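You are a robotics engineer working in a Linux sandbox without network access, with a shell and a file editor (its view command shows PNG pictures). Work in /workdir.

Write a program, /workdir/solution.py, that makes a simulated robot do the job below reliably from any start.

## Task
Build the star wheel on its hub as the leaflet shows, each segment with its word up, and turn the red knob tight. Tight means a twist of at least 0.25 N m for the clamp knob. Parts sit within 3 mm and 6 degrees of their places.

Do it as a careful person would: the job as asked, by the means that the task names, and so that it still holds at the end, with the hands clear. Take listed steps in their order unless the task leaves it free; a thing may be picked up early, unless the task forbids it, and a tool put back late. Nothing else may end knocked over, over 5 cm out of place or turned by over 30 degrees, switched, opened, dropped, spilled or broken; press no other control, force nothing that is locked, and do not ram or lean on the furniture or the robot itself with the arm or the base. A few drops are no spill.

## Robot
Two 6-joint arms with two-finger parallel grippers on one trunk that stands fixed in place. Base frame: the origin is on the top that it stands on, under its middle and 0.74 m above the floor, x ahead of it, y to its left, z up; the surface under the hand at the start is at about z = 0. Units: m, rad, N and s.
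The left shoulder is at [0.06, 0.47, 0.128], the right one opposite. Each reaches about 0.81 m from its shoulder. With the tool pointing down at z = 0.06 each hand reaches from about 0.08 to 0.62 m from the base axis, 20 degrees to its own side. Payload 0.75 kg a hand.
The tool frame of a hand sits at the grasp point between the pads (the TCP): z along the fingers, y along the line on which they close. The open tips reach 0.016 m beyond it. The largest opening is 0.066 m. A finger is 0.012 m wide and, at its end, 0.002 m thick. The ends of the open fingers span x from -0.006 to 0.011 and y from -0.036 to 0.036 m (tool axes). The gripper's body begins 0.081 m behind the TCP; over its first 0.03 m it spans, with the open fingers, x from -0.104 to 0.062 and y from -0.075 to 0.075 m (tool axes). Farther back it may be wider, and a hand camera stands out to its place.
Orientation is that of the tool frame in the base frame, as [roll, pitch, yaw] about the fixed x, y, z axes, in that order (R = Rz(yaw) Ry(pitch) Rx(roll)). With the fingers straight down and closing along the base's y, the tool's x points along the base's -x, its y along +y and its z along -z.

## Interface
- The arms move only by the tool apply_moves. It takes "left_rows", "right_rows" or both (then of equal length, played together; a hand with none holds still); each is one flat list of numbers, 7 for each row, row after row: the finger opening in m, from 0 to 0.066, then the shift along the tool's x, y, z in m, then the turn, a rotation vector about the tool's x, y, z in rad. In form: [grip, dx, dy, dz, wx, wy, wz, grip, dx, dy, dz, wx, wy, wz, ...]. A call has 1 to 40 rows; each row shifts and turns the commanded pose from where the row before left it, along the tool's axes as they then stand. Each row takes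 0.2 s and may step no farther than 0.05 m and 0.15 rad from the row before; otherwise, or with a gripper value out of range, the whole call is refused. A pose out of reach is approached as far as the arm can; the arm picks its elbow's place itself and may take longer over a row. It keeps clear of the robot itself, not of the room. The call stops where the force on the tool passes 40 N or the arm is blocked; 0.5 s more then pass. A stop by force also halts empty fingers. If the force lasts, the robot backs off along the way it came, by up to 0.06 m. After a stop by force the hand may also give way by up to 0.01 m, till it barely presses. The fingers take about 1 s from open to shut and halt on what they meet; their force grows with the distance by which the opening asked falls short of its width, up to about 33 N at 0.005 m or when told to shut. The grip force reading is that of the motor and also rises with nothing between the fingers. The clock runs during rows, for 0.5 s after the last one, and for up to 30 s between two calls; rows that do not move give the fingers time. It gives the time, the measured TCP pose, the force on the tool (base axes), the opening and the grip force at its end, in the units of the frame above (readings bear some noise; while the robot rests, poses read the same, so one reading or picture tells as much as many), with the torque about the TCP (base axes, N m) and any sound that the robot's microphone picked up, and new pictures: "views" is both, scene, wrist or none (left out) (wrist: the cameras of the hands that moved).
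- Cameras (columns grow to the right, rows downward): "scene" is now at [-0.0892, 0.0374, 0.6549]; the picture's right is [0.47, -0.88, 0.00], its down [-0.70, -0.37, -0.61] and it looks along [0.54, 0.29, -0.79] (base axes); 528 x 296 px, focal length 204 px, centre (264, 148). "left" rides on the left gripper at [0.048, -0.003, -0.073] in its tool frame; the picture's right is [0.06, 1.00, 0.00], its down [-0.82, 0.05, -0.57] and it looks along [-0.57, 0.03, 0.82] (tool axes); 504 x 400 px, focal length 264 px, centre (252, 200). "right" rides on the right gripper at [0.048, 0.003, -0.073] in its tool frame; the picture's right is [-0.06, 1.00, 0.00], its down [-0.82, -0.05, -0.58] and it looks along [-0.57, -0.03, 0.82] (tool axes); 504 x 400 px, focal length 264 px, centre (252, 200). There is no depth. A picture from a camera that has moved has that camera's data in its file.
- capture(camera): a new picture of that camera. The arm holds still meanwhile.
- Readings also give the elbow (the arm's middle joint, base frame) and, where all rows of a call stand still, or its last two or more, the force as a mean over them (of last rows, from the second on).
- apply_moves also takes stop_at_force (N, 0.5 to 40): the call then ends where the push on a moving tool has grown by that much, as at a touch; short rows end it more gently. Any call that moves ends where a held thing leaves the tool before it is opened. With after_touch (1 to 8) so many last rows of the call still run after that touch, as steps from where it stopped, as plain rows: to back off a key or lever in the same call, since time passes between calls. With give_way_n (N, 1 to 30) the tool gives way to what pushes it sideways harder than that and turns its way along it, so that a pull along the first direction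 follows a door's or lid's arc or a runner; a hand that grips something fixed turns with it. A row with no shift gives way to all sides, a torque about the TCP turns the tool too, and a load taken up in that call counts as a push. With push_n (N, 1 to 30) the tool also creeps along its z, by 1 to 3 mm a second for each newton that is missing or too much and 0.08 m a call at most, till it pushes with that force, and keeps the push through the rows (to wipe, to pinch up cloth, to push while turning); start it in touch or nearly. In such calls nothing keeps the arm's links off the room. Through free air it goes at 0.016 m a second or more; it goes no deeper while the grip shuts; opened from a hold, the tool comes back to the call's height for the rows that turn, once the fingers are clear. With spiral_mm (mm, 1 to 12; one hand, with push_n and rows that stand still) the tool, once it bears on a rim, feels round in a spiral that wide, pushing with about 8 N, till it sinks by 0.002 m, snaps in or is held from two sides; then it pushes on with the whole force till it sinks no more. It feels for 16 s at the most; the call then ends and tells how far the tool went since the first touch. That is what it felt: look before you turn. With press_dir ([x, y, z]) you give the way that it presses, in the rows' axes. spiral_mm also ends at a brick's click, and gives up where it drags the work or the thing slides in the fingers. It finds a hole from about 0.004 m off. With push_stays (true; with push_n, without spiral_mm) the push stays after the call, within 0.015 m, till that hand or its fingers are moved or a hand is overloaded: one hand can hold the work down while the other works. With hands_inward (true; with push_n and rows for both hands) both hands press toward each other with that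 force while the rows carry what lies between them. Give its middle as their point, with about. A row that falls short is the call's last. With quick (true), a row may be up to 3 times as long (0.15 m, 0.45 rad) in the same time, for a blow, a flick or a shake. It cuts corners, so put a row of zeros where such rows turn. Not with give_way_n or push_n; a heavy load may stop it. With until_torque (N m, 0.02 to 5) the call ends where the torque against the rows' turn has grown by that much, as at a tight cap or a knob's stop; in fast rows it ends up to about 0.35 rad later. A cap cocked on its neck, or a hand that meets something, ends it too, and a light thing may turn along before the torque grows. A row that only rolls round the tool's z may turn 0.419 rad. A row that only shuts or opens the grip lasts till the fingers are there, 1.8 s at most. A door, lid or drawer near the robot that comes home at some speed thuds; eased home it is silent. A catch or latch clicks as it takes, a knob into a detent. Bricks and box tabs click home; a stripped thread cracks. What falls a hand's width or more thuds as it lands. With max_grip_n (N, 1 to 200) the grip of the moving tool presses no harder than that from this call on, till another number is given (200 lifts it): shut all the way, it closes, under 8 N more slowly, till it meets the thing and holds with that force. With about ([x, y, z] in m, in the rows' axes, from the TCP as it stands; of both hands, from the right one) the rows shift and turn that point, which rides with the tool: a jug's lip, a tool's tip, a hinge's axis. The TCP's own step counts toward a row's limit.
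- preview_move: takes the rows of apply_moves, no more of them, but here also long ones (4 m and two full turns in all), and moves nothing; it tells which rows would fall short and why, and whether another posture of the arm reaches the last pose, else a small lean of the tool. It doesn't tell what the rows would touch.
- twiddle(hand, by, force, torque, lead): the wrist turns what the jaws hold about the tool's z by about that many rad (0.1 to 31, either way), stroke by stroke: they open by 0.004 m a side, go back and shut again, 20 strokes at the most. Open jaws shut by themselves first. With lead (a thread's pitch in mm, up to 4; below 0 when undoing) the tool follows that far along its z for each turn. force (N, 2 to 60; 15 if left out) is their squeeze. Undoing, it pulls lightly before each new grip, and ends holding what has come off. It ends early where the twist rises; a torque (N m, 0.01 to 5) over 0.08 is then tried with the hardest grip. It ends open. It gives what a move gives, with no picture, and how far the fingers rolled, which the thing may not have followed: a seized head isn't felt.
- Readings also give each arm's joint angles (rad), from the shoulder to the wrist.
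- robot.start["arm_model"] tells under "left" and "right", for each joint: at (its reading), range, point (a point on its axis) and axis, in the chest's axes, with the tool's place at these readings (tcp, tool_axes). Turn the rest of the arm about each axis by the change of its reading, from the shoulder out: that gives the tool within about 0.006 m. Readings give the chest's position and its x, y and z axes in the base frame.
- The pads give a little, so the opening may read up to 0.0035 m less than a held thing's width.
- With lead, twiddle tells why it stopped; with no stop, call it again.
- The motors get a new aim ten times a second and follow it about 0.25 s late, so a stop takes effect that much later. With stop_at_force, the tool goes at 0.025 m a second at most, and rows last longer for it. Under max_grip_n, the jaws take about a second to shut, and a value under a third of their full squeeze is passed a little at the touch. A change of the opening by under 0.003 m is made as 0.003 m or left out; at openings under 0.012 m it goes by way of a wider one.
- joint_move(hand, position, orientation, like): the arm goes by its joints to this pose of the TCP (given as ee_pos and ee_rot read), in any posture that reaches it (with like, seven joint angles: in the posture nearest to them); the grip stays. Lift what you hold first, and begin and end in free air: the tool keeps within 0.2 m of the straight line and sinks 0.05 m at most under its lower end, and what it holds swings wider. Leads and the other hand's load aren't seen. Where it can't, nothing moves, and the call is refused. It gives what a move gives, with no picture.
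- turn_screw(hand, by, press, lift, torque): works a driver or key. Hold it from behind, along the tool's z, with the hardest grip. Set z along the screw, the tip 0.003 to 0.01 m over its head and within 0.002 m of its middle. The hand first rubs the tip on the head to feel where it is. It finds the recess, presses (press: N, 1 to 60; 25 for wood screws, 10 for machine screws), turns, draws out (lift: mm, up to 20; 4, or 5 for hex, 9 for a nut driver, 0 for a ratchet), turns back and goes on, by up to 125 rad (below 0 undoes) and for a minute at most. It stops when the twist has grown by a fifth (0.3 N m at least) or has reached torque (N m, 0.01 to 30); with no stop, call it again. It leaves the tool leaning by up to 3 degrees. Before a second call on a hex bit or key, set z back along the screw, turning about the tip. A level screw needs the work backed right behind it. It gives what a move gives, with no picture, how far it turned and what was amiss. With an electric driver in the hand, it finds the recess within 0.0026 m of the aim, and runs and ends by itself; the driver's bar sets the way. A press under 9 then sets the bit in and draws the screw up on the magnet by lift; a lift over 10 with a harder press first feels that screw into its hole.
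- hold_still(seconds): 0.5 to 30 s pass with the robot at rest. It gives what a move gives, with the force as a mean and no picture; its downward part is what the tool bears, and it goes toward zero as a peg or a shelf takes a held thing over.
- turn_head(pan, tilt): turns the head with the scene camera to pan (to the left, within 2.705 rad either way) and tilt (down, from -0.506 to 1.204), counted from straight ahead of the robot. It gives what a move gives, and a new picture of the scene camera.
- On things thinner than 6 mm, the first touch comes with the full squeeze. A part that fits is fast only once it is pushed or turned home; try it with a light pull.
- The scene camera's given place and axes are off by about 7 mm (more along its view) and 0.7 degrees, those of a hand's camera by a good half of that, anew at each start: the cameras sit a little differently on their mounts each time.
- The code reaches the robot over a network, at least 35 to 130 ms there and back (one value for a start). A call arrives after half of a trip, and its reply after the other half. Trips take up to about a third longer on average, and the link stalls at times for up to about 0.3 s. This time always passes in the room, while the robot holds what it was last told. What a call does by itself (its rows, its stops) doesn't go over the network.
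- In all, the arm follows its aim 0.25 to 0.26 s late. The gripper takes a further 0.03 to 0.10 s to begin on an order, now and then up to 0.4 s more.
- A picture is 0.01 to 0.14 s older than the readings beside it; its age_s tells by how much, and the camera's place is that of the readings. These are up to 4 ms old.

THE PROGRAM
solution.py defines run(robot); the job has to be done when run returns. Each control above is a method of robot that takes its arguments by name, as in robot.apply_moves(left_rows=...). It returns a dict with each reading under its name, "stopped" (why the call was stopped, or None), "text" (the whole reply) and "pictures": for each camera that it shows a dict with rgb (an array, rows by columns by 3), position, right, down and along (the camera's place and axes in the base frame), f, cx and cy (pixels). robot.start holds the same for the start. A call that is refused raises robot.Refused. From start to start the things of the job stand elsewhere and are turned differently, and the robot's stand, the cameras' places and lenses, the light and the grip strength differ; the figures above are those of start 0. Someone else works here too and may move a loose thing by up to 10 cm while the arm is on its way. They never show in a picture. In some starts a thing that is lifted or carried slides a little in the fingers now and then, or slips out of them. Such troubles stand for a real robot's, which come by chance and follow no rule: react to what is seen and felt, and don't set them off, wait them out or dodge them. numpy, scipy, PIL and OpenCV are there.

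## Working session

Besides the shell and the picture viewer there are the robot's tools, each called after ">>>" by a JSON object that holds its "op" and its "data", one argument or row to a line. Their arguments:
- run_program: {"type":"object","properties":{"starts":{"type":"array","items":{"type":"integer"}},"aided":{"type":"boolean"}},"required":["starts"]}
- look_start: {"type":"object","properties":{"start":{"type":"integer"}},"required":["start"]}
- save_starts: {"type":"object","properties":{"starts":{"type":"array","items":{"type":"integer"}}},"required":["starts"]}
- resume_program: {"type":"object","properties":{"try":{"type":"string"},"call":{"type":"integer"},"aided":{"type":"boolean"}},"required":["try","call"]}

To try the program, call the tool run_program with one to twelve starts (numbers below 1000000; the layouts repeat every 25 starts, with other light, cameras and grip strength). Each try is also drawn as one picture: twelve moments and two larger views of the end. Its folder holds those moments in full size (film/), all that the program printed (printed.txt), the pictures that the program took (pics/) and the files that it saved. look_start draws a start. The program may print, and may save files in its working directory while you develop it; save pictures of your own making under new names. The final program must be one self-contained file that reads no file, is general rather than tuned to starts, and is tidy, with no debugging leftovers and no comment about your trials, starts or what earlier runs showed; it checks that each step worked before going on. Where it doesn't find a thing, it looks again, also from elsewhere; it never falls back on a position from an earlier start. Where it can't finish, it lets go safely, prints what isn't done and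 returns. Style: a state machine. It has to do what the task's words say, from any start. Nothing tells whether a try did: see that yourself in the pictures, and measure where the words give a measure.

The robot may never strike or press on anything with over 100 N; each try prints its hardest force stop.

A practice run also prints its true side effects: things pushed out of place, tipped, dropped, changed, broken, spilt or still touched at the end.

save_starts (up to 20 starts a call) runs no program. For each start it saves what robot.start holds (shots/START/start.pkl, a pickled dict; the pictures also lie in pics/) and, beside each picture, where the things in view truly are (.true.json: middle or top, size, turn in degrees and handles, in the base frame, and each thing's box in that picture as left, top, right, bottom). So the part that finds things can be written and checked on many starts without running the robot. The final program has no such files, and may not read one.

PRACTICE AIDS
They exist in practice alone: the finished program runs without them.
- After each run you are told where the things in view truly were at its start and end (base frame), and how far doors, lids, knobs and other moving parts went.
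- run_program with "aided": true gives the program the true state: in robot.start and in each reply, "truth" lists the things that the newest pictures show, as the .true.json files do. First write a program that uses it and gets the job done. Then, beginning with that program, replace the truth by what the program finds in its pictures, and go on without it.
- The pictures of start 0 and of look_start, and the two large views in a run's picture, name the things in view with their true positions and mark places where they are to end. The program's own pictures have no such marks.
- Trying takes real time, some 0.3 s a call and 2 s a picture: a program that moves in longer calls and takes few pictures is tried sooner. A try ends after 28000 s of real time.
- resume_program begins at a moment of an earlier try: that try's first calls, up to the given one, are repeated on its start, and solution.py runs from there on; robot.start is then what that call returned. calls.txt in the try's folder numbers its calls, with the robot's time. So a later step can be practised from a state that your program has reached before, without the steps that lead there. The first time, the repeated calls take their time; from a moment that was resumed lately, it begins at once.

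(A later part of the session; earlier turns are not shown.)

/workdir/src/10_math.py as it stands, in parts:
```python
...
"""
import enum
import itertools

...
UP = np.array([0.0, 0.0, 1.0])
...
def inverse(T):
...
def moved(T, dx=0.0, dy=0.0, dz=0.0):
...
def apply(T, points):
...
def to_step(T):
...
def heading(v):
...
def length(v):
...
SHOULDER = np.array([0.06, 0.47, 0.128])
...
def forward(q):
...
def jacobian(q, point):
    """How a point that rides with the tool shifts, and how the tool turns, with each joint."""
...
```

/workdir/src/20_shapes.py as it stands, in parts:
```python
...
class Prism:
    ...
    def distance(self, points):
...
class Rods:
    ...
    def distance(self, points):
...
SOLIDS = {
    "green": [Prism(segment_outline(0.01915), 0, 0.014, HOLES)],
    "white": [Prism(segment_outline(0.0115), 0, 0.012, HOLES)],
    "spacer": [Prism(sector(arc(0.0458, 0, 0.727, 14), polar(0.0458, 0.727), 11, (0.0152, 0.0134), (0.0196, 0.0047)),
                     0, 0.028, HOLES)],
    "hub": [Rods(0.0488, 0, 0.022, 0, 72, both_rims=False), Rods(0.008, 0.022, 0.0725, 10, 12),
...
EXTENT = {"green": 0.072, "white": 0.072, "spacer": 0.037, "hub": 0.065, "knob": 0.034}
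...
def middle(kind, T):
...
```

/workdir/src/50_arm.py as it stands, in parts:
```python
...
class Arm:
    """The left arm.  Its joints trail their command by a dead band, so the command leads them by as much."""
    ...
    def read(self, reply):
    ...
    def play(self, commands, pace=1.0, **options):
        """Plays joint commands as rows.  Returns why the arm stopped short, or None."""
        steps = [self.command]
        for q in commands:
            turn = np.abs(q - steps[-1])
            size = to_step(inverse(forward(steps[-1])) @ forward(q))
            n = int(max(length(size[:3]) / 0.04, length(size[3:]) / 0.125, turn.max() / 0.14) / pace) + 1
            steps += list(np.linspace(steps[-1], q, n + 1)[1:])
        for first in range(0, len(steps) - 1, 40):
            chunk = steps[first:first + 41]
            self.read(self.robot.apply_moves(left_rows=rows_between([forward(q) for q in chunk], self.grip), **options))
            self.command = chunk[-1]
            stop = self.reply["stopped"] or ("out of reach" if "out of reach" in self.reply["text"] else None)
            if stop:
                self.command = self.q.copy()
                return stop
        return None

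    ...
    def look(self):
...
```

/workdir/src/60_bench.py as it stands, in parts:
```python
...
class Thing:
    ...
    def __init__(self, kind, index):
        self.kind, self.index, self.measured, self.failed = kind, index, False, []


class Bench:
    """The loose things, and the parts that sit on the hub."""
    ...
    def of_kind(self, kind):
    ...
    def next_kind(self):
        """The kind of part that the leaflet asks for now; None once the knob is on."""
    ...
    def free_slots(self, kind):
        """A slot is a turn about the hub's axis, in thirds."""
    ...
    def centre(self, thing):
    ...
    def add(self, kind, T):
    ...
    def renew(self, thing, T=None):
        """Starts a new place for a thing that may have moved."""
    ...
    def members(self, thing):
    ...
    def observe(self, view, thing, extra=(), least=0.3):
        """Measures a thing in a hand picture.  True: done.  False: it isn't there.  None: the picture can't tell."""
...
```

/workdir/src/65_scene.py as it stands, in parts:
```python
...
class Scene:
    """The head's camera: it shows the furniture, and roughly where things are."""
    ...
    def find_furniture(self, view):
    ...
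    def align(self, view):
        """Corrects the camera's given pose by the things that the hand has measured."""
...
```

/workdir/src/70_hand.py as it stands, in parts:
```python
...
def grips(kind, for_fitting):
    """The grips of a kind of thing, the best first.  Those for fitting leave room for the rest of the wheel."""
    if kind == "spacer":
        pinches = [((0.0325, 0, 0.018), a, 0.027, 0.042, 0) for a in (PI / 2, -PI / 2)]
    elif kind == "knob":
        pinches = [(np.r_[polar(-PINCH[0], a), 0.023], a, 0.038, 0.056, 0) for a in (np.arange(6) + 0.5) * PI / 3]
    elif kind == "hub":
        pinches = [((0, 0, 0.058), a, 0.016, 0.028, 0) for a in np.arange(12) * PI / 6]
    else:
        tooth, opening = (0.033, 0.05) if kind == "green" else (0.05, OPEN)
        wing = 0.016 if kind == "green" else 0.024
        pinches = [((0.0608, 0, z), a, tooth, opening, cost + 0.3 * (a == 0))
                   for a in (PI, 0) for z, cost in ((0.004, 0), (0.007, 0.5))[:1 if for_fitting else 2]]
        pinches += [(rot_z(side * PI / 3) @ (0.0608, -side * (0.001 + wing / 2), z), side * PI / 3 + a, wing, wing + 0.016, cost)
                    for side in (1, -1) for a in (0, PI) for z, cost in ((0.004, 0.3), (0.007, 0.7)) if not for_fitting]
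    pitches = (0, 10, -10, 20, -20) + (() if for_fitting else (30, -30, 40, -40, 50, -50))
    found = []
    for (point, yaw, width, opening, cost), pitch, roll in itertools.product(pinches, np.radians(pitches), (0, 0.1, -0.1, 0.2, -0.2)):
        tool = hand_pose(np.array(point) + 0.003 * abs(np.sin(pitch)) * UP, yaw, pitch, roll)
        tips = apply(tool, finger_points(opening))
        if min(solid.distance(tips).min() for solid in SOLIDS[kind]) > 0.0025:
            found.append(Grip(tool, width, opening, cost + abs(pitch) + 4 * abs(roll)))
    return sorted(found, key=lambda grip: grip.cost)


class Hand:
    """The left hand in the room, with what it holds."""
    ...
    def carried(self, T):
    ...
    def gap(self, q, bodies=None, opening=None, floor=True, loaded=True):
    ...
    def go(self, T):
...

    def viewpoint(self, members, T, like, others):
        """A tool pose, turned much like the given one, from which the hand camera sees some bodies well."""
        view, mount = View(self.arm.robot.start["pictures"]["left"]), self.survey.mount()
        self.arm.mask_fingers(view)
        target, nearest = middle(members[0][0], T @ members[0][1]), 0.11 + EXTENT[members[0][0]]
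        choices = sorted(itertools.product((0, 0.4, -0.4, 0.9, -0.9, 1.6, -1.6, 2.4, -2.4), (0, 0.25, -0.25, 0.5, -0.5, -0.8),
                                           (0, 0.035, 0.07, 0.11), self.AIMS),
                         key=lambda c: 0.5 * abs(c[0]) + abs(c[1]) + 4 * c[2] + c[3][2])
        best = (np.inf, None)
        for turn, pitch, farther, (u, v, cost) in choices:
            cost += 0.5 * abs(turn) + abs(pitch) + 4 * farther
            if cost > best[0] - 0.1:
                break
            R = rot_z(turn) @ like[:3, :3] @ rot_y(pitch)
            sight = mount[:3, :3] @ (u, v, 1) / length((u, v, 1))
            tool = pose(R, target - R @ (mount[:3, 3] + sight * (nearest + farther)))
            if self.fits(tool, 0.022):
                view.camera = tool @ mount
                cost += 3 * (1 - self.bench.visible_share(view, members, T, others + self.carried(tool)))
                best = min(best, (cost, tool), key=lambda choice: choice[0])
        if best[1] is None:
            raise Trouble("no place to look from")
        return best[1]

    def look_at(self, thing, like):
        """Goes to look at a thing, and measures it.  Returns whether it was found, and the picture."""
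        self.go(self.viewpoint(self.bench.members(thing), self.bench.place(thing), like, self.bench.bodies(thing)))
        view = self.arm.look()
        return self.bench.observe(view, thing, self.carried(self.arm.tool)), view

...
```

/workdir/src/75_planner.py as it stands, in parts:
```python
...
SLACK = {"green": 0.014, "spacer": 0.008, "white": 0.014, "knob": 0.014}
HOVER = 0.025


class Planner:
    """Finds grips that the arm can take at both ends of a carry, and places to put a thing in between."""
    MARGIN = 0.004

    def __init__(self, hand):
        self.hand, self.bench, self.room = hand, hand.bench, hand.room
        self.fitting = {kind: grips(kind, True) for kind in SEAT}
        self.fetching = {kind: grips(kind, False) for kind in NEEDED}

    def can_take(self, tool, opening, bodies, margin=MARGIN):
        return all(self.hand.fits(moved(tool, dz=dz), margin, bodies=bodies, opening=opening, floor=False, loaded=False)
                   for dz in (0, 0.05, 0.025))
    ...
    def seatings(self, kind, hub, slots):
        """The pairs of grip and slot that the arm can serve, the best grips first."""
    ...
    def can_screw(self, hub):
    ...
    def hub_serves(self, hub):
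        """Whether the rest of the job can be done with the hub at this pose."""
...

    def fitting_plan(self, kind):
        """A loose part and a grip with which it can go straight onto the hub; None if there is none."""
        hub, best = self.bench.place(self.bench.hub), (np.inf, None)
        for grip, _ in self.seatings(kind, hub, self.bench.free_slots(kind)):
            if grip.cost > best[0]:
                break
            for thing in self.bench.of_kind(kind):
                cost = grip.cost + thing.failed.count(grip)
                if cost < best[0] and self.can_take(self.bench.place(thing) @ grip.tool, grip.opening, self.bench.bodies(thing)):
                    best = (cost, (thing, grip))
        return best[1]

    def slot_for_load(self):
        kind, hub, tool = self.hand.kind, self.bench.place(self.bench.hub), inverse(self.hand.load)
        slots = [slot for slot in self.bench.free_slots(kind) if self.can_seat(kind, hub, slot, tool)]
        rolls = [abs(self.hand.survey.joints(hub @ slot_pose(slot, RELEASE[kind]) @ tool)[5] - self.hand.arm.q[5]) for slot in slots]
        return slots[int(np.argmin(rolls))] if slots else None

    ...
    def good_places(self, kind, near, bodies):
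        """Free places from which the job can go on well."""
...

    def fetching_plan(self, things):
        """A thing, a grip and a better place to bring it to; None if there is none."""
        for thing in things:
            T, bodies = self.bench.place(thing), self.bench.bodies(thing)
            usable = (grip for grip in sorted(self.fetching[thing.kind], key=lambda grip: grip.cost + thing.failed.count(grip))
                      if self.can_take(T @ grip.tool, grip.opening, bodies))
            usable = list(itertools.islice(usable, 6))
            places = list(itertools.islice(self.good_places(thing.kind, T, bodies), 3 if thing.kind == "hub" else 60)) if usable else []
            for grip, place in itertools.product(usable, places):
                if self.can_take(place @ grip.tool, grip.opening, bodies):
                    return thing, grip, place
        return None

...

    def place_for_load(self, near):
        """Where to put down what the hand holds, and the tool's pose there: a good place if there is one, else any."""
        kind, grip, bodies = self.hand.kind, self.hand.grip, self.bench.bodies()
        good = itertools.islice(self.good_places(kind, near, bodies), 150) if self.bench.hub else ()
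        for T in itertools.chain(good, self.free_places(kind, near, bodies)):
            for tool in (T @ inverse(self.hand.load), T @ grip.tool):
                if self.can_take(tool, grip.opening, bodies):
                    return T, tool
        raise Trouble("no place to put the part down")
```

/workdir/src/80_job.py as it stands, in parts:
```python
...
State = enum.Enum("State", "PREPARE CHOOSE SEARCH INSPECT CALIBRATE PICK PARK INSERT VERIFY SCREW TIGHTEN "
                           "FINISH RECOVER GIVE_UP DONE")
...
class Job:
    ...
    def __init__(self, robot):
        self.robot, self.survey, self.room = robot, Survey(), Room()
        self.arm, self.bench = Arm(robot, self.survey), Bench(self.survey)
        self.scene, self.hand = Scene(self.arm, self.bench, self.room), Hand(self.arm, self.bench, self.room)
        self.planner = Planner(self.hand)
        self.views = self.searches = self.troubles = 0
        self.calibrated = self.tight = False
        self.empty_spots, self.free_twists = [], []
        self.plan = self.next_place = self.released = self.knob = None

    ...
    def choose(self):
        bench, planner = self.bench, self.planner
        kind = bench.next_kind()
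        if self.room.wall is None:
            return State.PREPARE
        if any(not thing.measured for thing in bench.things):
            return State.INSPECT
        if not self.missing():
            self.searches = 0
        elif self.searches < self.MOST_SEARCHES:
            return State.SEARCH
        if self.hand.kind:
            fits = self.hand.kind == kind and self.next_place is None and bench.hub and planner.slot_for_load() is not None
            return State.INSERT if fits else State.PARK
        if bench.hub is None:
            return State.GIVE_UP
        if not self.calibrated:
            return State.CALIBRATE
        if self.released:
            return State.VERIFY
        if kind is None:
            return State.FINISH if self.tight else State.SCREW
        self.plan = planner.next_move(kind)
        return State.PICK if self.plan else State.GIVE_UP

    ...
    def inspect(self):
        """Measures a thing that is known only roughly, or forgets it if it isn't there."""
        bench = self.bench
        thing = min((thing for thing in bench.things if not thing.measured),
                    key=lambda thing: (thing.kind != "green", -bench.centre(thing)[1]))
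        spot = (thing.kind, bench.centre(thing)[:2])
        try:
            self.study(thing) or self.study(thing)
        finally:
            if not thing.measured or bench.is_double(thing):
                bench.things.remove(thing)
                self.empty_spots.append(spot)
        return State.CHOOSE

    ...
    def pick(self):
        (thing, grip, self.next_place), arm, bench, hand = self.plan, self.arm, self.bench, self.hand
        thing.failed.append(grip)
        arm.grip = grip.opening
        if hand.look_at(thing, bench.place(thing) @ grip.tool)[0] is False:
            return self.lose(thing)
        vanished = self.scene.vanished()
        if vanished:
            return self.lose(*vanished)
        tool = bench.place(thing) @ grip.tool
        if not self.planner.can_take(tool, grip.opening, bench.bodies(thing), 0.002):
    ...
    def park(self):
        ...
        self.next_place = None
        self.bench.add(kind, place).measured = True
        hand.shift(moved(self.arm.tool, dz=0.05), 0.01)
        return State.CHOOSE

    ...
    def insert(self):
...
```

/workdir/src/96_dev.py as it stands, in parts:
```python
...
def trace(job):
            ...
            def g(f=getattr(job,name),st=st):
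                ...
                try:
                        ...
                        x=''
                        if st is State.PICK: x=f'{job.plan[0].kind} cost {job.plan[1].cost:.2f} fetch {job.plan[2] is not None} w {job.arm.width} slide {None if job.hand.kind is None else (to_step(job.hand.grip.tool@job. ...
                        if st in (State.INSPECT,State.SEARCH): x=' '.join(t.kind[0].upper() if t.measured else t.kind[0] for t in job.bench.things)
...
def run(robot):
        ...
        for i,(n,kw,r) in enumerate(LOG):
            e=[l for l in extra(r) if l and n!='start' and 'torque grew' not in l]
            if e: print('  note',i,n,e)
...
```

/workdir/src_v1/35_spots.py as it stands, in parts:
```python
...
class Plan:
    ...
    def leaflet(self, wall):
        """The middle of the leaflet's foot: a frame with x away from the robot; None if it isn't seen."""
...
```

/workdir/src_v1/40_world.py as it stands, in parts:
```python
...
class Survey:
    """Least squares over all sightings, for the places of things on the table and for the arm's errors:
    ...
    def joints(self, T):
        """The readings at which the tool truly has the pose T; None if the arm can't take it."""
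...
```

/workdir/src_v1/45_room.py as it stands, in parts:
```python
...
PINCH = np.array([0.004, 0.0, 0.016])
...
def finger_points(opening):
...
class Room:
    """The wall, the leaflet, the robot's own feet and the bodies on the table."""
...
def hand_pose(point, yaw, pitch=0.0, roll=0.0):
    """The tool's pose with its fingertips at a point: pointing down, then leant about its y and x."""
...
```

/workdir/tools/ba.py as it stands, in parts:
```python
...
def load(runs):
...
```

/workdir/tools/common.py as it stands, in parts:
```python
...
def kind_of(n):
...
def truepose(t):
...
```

View /workdir/view/a.png

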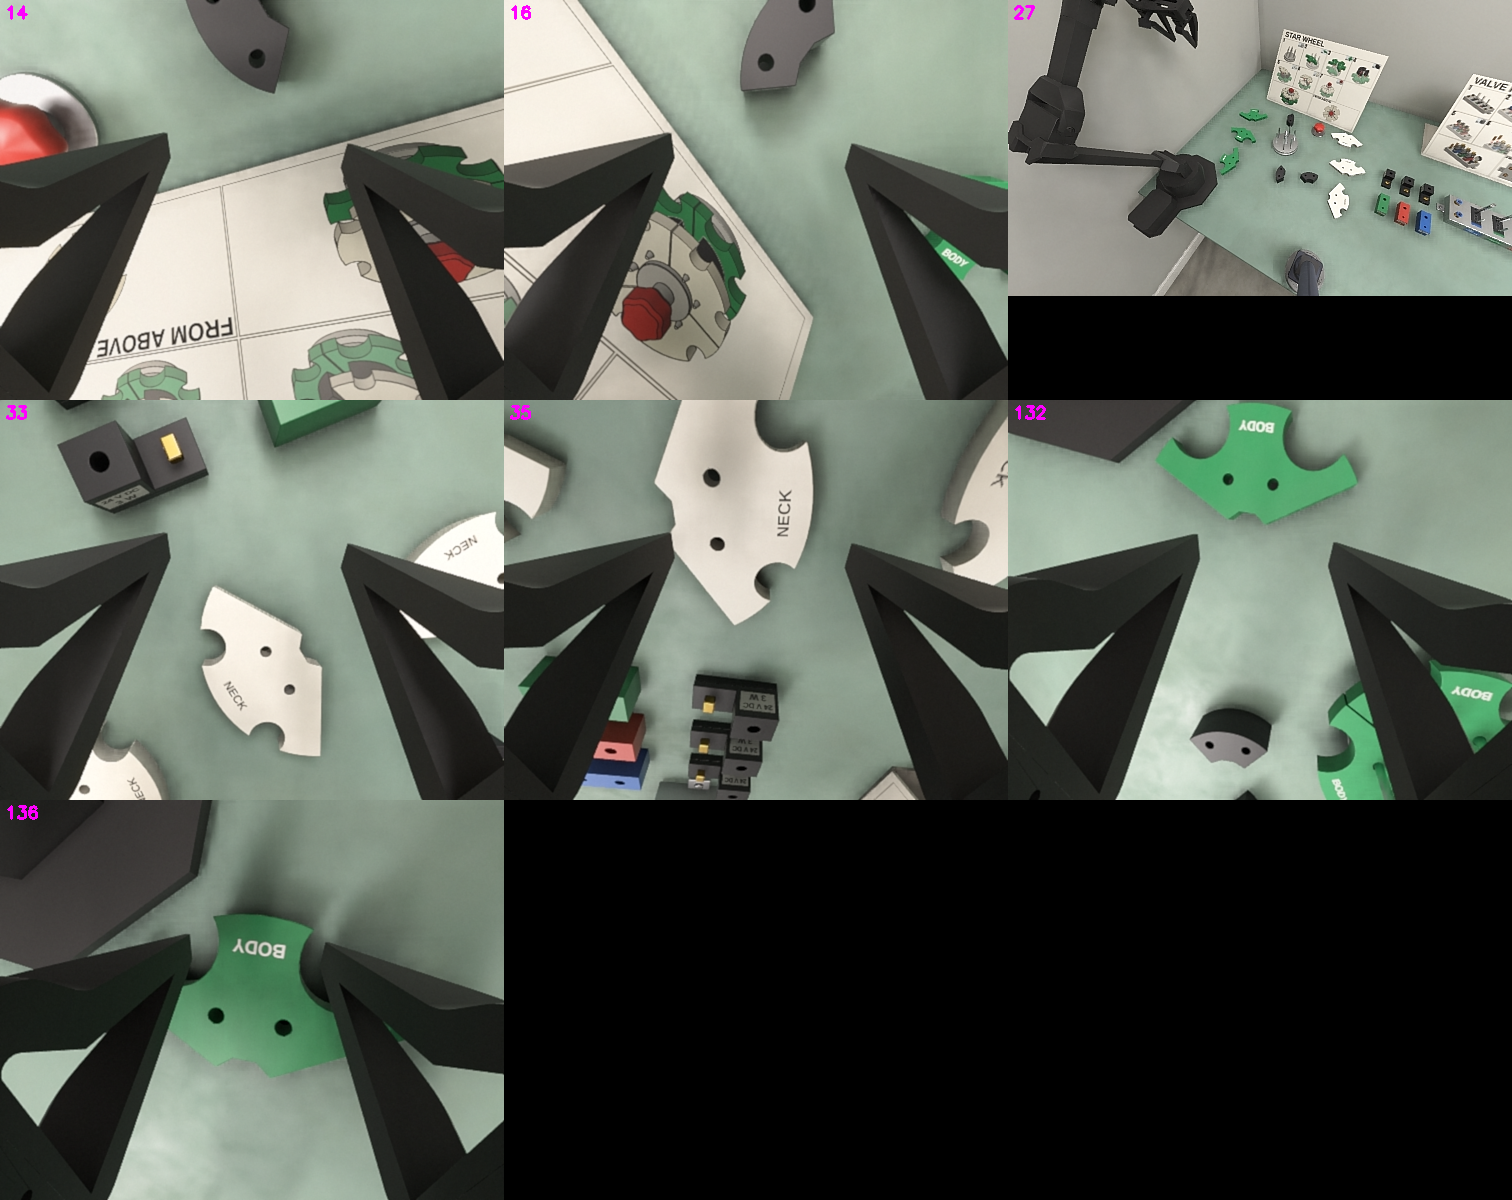

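```bash
cd /workdir && cat > tools/ed.py <<'E'
def sub(f,a,b):
    f='/workdir/src/'+f;s=open(f).read();assert s.count(a)==1,(f,a,s.count(a));open(f,'w').write(s.replace(a,b))
def between(f,a,b,new):
    f='/workdir/src/'+f;s=open(f).read();assert s.count(a)==1,(f,a,s.count(a));i=s.index(a);j=len(s) if b is None else s.index(b,i+1);open(f,'w').write(s[:i]+new+s[j:])
E
python3 - <<'E'
import sys;sys.path.insert(0,'tools')
from ed import *
sub('50_arm.py','''            turn = np.abs(q - steps[-1])
            size = to_step(inverse(forward(steps[-1])) @ forward(q))
            n = int(max(length(size[:3]) / 0.04, length(size[3:]) / 0.125, turn.max() / 0.14) / pace) + 1
''','''            turn = q - steps[-1]
            sizes = np.array([jacobian(p, forward(p)[:3, 3]) @ turn for p in np.linspace(steps[-1], q, 5)])
            n = int(max(length(sizes[:, :3]).max() / 0.044, length(sizes[:, 3:]).max() / 0.135, np.abs(turn).max() / 0.14) / pace) + 1
''')
sub('70_hand.py','''    for (point, yaw, width, opening, cost), pitch, roll in itertools.product(pinches, np.radians(pitches), (0, 0.1, -0.1, 0.2, -0.2)):
        tool = hand_pose(np.array(point) + 0.003 * abs(np.sin(pitch)) * UP, yaw, pitch, roll)
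        tips = apply(tool, finger_points(opening))
        if min(solid.distance(tips).min() for solid in SOLIDS[kind]) > 0.0025:
''','''    for (point, yaw, width, opening, cost), pitch, roll in itertools.product(pinches, np.radians(pitches), (0, 0.1, -0.1, 0.2, -0.2)):
        tool = hand_pose(point, yaw, pitch, roll)
        tool = moved(tool, dz=max(0.0035 - apply(tool, finger_points(opening))[:, 2].min(), 0))
        clear = min(solid.distance(apply(tool, finger_points(opening))).min() for solid in SOLIDS[kind])
        bite = SOLIDS[kind][-1].z1 - max(apply(tool, PINCH + (0, side * width / 2, 0))[2] for side in (1, -1))
        if clear > 0.0025 and (bite > 0.0035 or kind == "hub"):
''')
sub('70_hand.py','def viewpoint(self, members, T, like, others):\n        """A tool pose, turned much like the given one, from which the hand camera sees some bodies well."""',
 'def viewpoint(self, members, T, like, others, rough):\n        """A tool pose, turned much like the given one, from which the hand camera sees some bodies well.\n        If their place is known only roughly, it leaves room round them."""')
sub('70_hand.py','0.11 + EXTENT[members[0][0]]','0.11 + 0.055 * rough + EXTENT[members[0][0]]')
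sub('70_hand.py','(0, 0.035, 0.07, 0.11), self.AIMS),','(0, 0.035, 0.07, 0.11), self.AIMS[1::3] if rough else self.AIMS),')
sub('70_hand.py','''        self.go(self.viewpoint(self.bench.members(thing), self.bench.place(thing), like, self.bench.bodies(thing)))
''','''        bench = self.bench
        self.go(self.viewpoint(bench.members(thing), bench.place(thing), like, bench.bodies(thing), not thing.measured))
''')
sub('70_hand.py','return self.bench.observe(view, thing, self.carried(self.arm.tool)), view','return bench.observe(view, thing, self.carried(self.arm.tool)), view')
between('75_planner.py','    def fitting_plan(','    def slot_for_load(','''    def fitting_plan(self, kind):
        """The best way to take a loose part straight onto the hub."""
        hub, best = self.bench.place(self.bench.hub), NO_MOVE
        for grip, _ in self.seatings(kind, hub, self.bench.free_slots(kind)):
            if grip.cost > best.cost:
                break
            for thing in self.bench.of_kind(kind):
                if thing.cost(grip) < best.cost and self.can_take(self.bench.place(thing) @ grip.tool, grip.opening, self.bench.bodies(thing)):
                    best = Move(thing.cost(grip), thing, grip, None)
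        return best

''')
between('75_planner.py','    def fetching_plan(','    def place_for_load(','''    def fetching_plan(self, thing):
        """The best way to bring a thing to a better place."""
        T, bodies = self.bench.place(thing), self.bench.bodies(thing)
        usable = (grip for grip in sorted(self.fetching[thing.kind], key=thing.cost) if self.can_take(T @ grip.tool, grip.opening, bodies))
        usable = list(itertools.islice(usable, 6))
        places = list(itertools.islice(self.good_places(thing.kind, T, bodies), 3 if thing.kind == "hub" else 60)) if usable else []
        for grip, place in itertools.product(usable, places):
            if self.can_take(place @ grip.tool, grip.opening, bodies):
                return Move(thing.cost(grip) + self.DETOUR * (1 + thing.fetched), thing, grip, place)
        return NO_MOVE

    def next_move(self, kind):
        hub = self.bench.hub
        move = NO_MOVE if self.hub_serves(self.bench.place(hub)) else self.fetching_plan(hub)
        if move.cost < 3:
            return move
        move = self.fitting_plan(kind)
        others = [self.fetching_plan(thing) for thing in self.bench.of_kind(kind) if move.cost > self.DETOUR]
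        return min([move] + others, key=lambda move: move.cost)

''')
sub('75_planner.py','HOVER = 0.025\n','''HOVER = 0.025

# A thing to take and its grip; with a place, it is put down there first.
Move = collections.namedtuple("Move", "cost thing grip place")
NO_MOVE = Move(np.inf, None, None, None)
''')
sub('75_planner.py','    MARGIN = 0.004\n','    MARGIN, DETOUR = 0.004, 0.6\n')
sub('10_math.py','import enum\n','import collections\nimport enum\n')
sub('60_bench.py','''        self.kind, self.index, self.measured, self.failed = kind, index, False, []
''','''        self.kind, self.index, self.measured, self.fetched, self.tried = kind, index, False, False, []

    def cost(self, grip):
        """Grips like those that have failed on it cost more."""
        return grip.cost + 0.4 * sum(np.abs(grip.tool - other.tool).max() < 0.05 for other in self.tried)
''')
sub('80_job.py','''        self.plan = planner.next_move(kind)
        return State.PICK if self.plan else State.GIVE_UP''','''        self.move = planner.next_move(kind)
        return State.PICK if self.move.thing else State.GIVE_UP''')
sub('80_job.py','self.plan = self.next_place','self.move = self.next_place')
sub('80_job.py','''        (thing, grip, self.next_place), arm, bench, hand = self.plan, self.arm, self.bench, self.hand
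        thing.failed.append(grip)
''','''        (_, thing, grip, self.next_place), arm, bench, hand = self.move, self.arm, self.bench, self.hand
        thing.tried.append(grip)
''')
sub('80_job.py','''        self.bench.add(kind, place).measured = True
''','''        thing = self.bench.add(kind, place)
        thing.measured = thing.fetched = True
''')
sub('96_dev.py',"{job.plan[0].kind} cost {job.plan[1].cost:.2f} fetch {job.plan[2] is not None}","{job.move.thing.kind} cost {job.move.cost:.2f} fetch {job.move.place is not None}")
sub('96_dev.py',"and 'torque grew' not in l]","and 'torque grew' not in l and 'changed by as much' not in l]")
E
cat > tools/t19.py <<'E'
"kinematic dry run of the planner over the layouts"
from common import *
class R:
    def __init__(s,st): s.start=st
    def capture(s,camera): return s.start
P0=None
def setup(i):
    global P0
    s=pickle.load(open(f'shots/{i}/start.pkl','rb'));t=[x for x in json.load(open(f'shots/{i}/pics/000_scene.true.json'))['things'] if kind_of(x['name'])]
    S=Survey();a=Arm(R(s),S);B=Bench(S);room=Room();sc=Scene(a,B,room);v=sc.look();sc.find_furniture(v)
    for x in t: B.add(kind_of(x['name']),truepose(x)).measured=True
    sc.align(v);H=Hand(a,B,room)
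    if P0 is None: P0=Planner(H)
    P0.hand,P0.bench,P0.room=H,B,room
    return S,a,B,H,P0
def dry(S,a,B,H,P):
    o='';n=0
    while B.next_kind() and n<20:
        kind=B.next_kind();t0=time.time();n+=1
        c,t,g,T=P.next_move(kind)
        if t is None: o+=f' STUCK {kind} '+str([(B.centre(t).round(2),round(np.degrees(heading(B.place(t)[:,0])))) for t in B.of_kind(kind)]);break
        if T is None:
            H.kind=kind;H.load=inverse(g.tool);slot=P.slot_for_load();H.kind=None;B.things.remove(t);B.seated.append((kind,slot));o+=f' {kind[0]}{g.cost:.1f}'
        else:
            o+=f' [F {t.kind} {g.cost:.1f} d={length(middle(t.kind,T)-B.centre(t)):.2f}]';B.renew(t,T);t.fetched=True
        if time.time()-t0>2: o+=f'({time.time()-t0:.0f}s)'
    return o+('' if P.can_screw(B.place(B.hub)) else ' NOSCREW')
if __name__=='__main__':
    for i in (map(int,sys.argv[1:]) if sys.argv[1:] else range(25)): print(i,dry(*setup(i)),flush=True)
E
(python3 tools/t19.py $(seq 0 12) > /tmp/a.txt 2>&1 &  python3 tools/t19.py $(seq 13 24) > /tmp/b.txt 2>&1; wait); cat /tmp/a.txt /tmp/b.txt
```

```text
0  g0.0 g0.0 [F green 0.3 d=0.03] g0.5 s0.0 s0.0 s0.0 w0.0 w0.3 w0.3 k0.0
1  g0.0 g0.0 [F green 1.3 d=0.06] g0.0 s0.0 s0.0 s0.2 w0.0 w0.0 STUCK white [(array([ 0.49, -0.02,  0.01]), -8)]
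2  g0.0 g0.0 g0.3 s0.0 s0.0 s0.2 w0.0 w0.0 w0.0 k0.2
3  g0.0 g0.0 g0.3 s0.0 s0.0 s0.0 w0.0 w0.0 w0.3 k0.0
4  [F hub 0.5 d=0.09](11s) g0.0 g0.3 g0.3 s0.0 s0.2 s0.2 w0.0 w0.3 [F white 0.5 d=0.13] w0.6 k0.2
5  g0.0 g0.2 [F green 0.3 d=0.04] g0.0 s0.0 s0.0 s0.0 w0.0 w0.0 w0.6 k0.0
6  g0.0 g0.0 g0.3 s0.0 s0.0 s0.0 w0.0 w0.0 w0.3 k0.0
7  g0.0 g0.3 [F green 0.3 d=0.03] g0.0 s0.0 s0.0 s0.0 w0.0 w0.0 w0.3 k0.0
8  g0.0 g0.0 g0.3 s0.0 s0.0 s0.0 w0.0 w0.0 w0.6 k0.2
9  g0.0 g0.0 g0.5 s0.0 s0.0 s0.3 w0.0 w0.0 [F white 0.3 d=0.16] w0.3 k0.0
10  g0.0 g0.2 [F green 0.3 d=0.04] g0.3 s0.0 s0.0 s0.2 w0.0 w0.0 [F white 0.3 d=0.11] w0.3 k0.0
11  g0.0 g0.0 g0.3 s0.0 s0.0 s0.0 w0.0 w0.0 w0.3 k0.0
12  g0.0 g0.0 g0.3 s0.0 s0.0 s0.0 w0.0 w0.0 [F white 1.0 d=0.18] w0.0 k0.0
13  g0.0 g0.0 g0.2 s0.0 s0.0 s0.7 w0.0 w0.0 w0.0 k0.0
14  g0.0 g0.0 g0.2 s0.0 s0.0 s0.2 w0.0 w0.2 [F white 0.6 d=0.18] w0.0 k0.0
15  g0.0 g0.0 g0.0 s0.0 s0.0 s0.2 w0.0 w0.0 w0.2 k0.0
16  g0.0 g0.0 g0.3 s0.0 s0.0 s0.0 w0.0 w0.0 w0.3 k0.0
17  g0.0 g0.0 g0.3 s0.0 s0.0 s0.0 w0.0 w0.0 w0.6 k0.0
18  g0.0 g0.0 g0.3 s0.0 s0.0 s0.3 w0.0 w0.0 w0.3 k0.0
19  g0.0 g0.0 g0.4 s0.0 s0.0 s0.0 w0.0 w0.0 w0.0 k0.0
20  g0.0 g0.3 [F green 0.3 d=0.04] g0.0 s0.0 s0.0 s0.0 w0.0 w0.0 w0.6 k0.0
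21  g0.0 g0.0 g0.3 s0.0 s0.0 s0.0 w0.0 w0.0 [F white 0.7 d=0.22] w0.0 k0.0
22  g0.0 g0.2 g0.3 s0.0 s0.0 s0.0 w0.3 [F white 0.3 d=0.11] w0.0 [F white 0.7 d=0.10] w0.0 k0.0
23  g0.0 g0.0 g0.3 s0.0 s0.0 s0.3 w0.0 w0.0 w0.2 k0.0
24  g0.0 g0.0 [F green 0.0 d=0.00] g0.3 s0.0 s0.0 s0.0 w0.0 w0.0 STUCK white [(array([ 0.53, -0.06,  0.01]), 5)]
```

```bash
cd /workdir && cat > tools/t20.py <<'E'
from t19 import *
for i in (1,24,12,21):
    S,a,B,H,P=setup(i)
    t=max(B.of_kind('white'),key=lambda t:length(B.centre(t)[:2]-SHOULDER[:2]));T=B.place(t)
    print(i,B.centre(t),np.degrees(heading(T[:,0])),'az',np.degrees(heading(B.centre(t)-SHOULDER)),'r',length(B.centre(t)[:2]-SHOULDER[:2]),H.room.leaflet[:2,3],heading(H.room.leaflet[:,0]))
    out=[]
    for g in P.fetching['white']:
        tool=T@g.tool;qs=[S.joints(moved(tool,dz=dz)) for dz in(0,.025,.05)]
        if qs[0] is None: continue
        gaps=[None if q is None else round(H.gap(q,[],g.opening,False,False),3) for q in qs]
        out.append((round(g.cost,2),apply(g.tool,PINCH).round(3),g.tool[:3,2].round(2),qs[0].round(2),gaps))
    for o in out[:12]: print('  ',*o)
E
python3 tools/t20.py
```

```text
1 [ 0.4909 -0.017   0.006 ] -8.0 az -48.496562949678044 r 0.6502546373786511 [0.5862 0.269 ] 0.00835326087220415
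   0.87 [0.042 0.046 0.006] [ 0.   -0.2  -0.98] [0.73 1.13 0.38 0.17 1.51 1.64] [np.float64(0.046), None, None]
   1.05 [0.042 0.046 0.007] [-0.08 -0.34 -0.93] [0.66 1.11 0.46 0.35 1.47 1.57] [np.float64(0.027), np.float64(0.038), None]
   1.05 [0.042 0.046 0.007] [-0.08 -0.34 -0.93] [ 0.68  1.11  0.45  0.35  1.48 -1.55] [np.float64(0.055), None, None]
   1.27 [0.042 0.046 0.007] [ 0.   -0.2  -0.98] [0.73 1.13 0.38 0.17 1.51 1.64] [np.float64(0.047), None, None]
   1.45 [0.042 0.046 0.007] [-0.08 -0.34 -0.93] [0.66 1.11 0.46 0.35 1.47 1.57] [np.float64(0.027), np.float64(0.038), None]
   1.45 [0.042 0.046 0.007] [-0.08 -0.34 -0.93] [ 0.68  1.11  0.45  0.35  1.48 -1.55] [np.float64(0.055), None, None]
24 [ 0.5309 -0.057   0.006 ] 5.0 az -48.21811830733623 r 0.7067427782968322 [0.5836 0.305 ] 0.03171302771443598
12 [0.5169 0.002  0.006 ] 2.0 az -45.68780043266078 r 0.654052698390047 [0.5874 0.245 ] 0.03598506489953659
   0.87 [0.042 0.046 0.006] [ 0.   -0.2  -0.98] [0.69 1.06 0.53 0.15 1.42 1.77] [np.float64(0.048), np.float64(0.059), None]
   0.87 [0.042 0.046 0.006] [ 0.   -0.2  -0.98] [ 0.7   1.07  0.49  0.15  1.44 -1.36] [np.float64(0.048), np.float64(0.06), None]
   1.05 [0.042 0.046 0.007] [-0.08 -0.34 -0.93] [0.63 1.01 0.65 0.34 1.33 1.67] [np.float64(0.03), np.float64(0.042), np.float64(0.053)]
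   1.05 [0.042 0.046 0.007] [-0.08 -0.34 -0.93] [ 0.64  1.02  0.63  0.34  1.34 -1.45] [np.float64(0.043), np.float64(0.054), np.float64(0.066)]
   1.27 [0.042 0.046 0.007] [ 0.   -0.2  -0.98] [0.69 1.06 0.52 0.15 1.42 1.77] [np.float64(0.048), np.float64(0.06), None]
   1.27 [0.042 0.046 0.007] [ 0.   -0.2  -0.98] [ 0.7   1.07  0.49  0.15  1.44 -1.36] [np.float64(0.049), np.float64(0.06), None]
   1.45 [0.042 0.046 0.007] [-0.08 -0.34 -0.93] [0.63 1.01 0.65 0.34 1.33 1.67] [np.float64(0.03), np.float64(0.042), np.float64(0.053)]
   1.45 [0.042 0.046 0.007] [-0.08 -0.34 -0.93] [ 0.64  1.02  0.63  0.34  1.34 -1.45] [np.float64(0.043), np.float64(0.054), np.float64(0.066)]
21 [ 0.5331 -0.049   0.006 ] 172.0 az -47.649752406705986 r 0.7022806672030653 [0.5648 0.254 ] -0.007041463077114565
   0.7 [0.061 0.    0.006] [-0.64  0.   -0.77] [ 1.    1.09  0.61 -0.61  1.03  1.07] [np.float64(0.037), np.float64(0.062), np.float64(0.079)]
   0.82 [ 0.042 -0.046  0.006] [-0.25  0.43 -0.87] [0.7  0.95 0.82 0.3  0.91 2.53] [np.float64(0.013), np.float64(0.023), np.float64(0.033)]
   0.82 [ 0.042 -0.046  0.006] [-0.25  0.43 -0.87] [ 0.71  0.98  0.75  0.29  0.95 -0.59] [np.float64(0.013), np.float64(0.023), np.float64(0.034)]
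   0.87 [0.061 0.    0.007] [-0.77  0.   -0.64] [ 1.04  1.01  0.85 -0.9   0.87  1.36] [np.float64(0.02), np.float64(0.045), np.float64(0.07)]
   1.0 [0.061 0.    0.006] [-0.64  0.   -0.77] [ 1.01  1.06  0.68 -0.62  1.   -2.04] [np.float64(0.032), np.float64(0.057), np.float64(0.079)]
   1.0 [ 0.042 -0.046  0.006] [-0.32  0.56 -0.77] [0.68 0.86 1.08 0.55 0.64 2.28] [np.float64(0.011), np.float64(0.021), np.float64(0.032)]
   1.0 [ 0.042 -0.046  0.006] [-0.32  0.56 -0.77] [ 0.68  0.87  1.03  0.53  0.67 -0.83] [np.float64(0.011), np.float64(0.021), np.float64(0.032)]
   1.05 [ 0.042 -0.046  0.007] [-0.26  0.24 -0.93] [0.76 1.09 0.49 0.05 1.19 2.72] [np.float64(0.019), np.float64(0.029), None]
   1.17 [0.061 0.    0.007] [-0.77  0.   -0.64] [ 1.04  1.01  0.88 -0.92  0.86 -1.75] [np.float64(0.005), np.float64(0.03), np.float64(0.055)]
   1.17 [ 0.042 -0.046  0.007] [-0.38  0.66 -0.64] [0.65 0.82 1.25 1.01 0.48 1.82] [np.float64(0.005), np.float64(0.019), np.float64(0.03)]
   1.17 [ 0.042 -0.046  0.007] [-0.38  0.66 -0.64] [ 0.66  0.82  1.22  0.97  0.49 -1.27] [np.float64(0.009), np.float64(0.019), np.float64(0.03)]
   1.2 [0.061 0.    0.007] [-0.64  0.   -0.77] [ 1.    1.08  0.61 -0.61  1.03  1.07] [np.float64(0.038), np.float64(0.063), np.float64(0.079)]
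```

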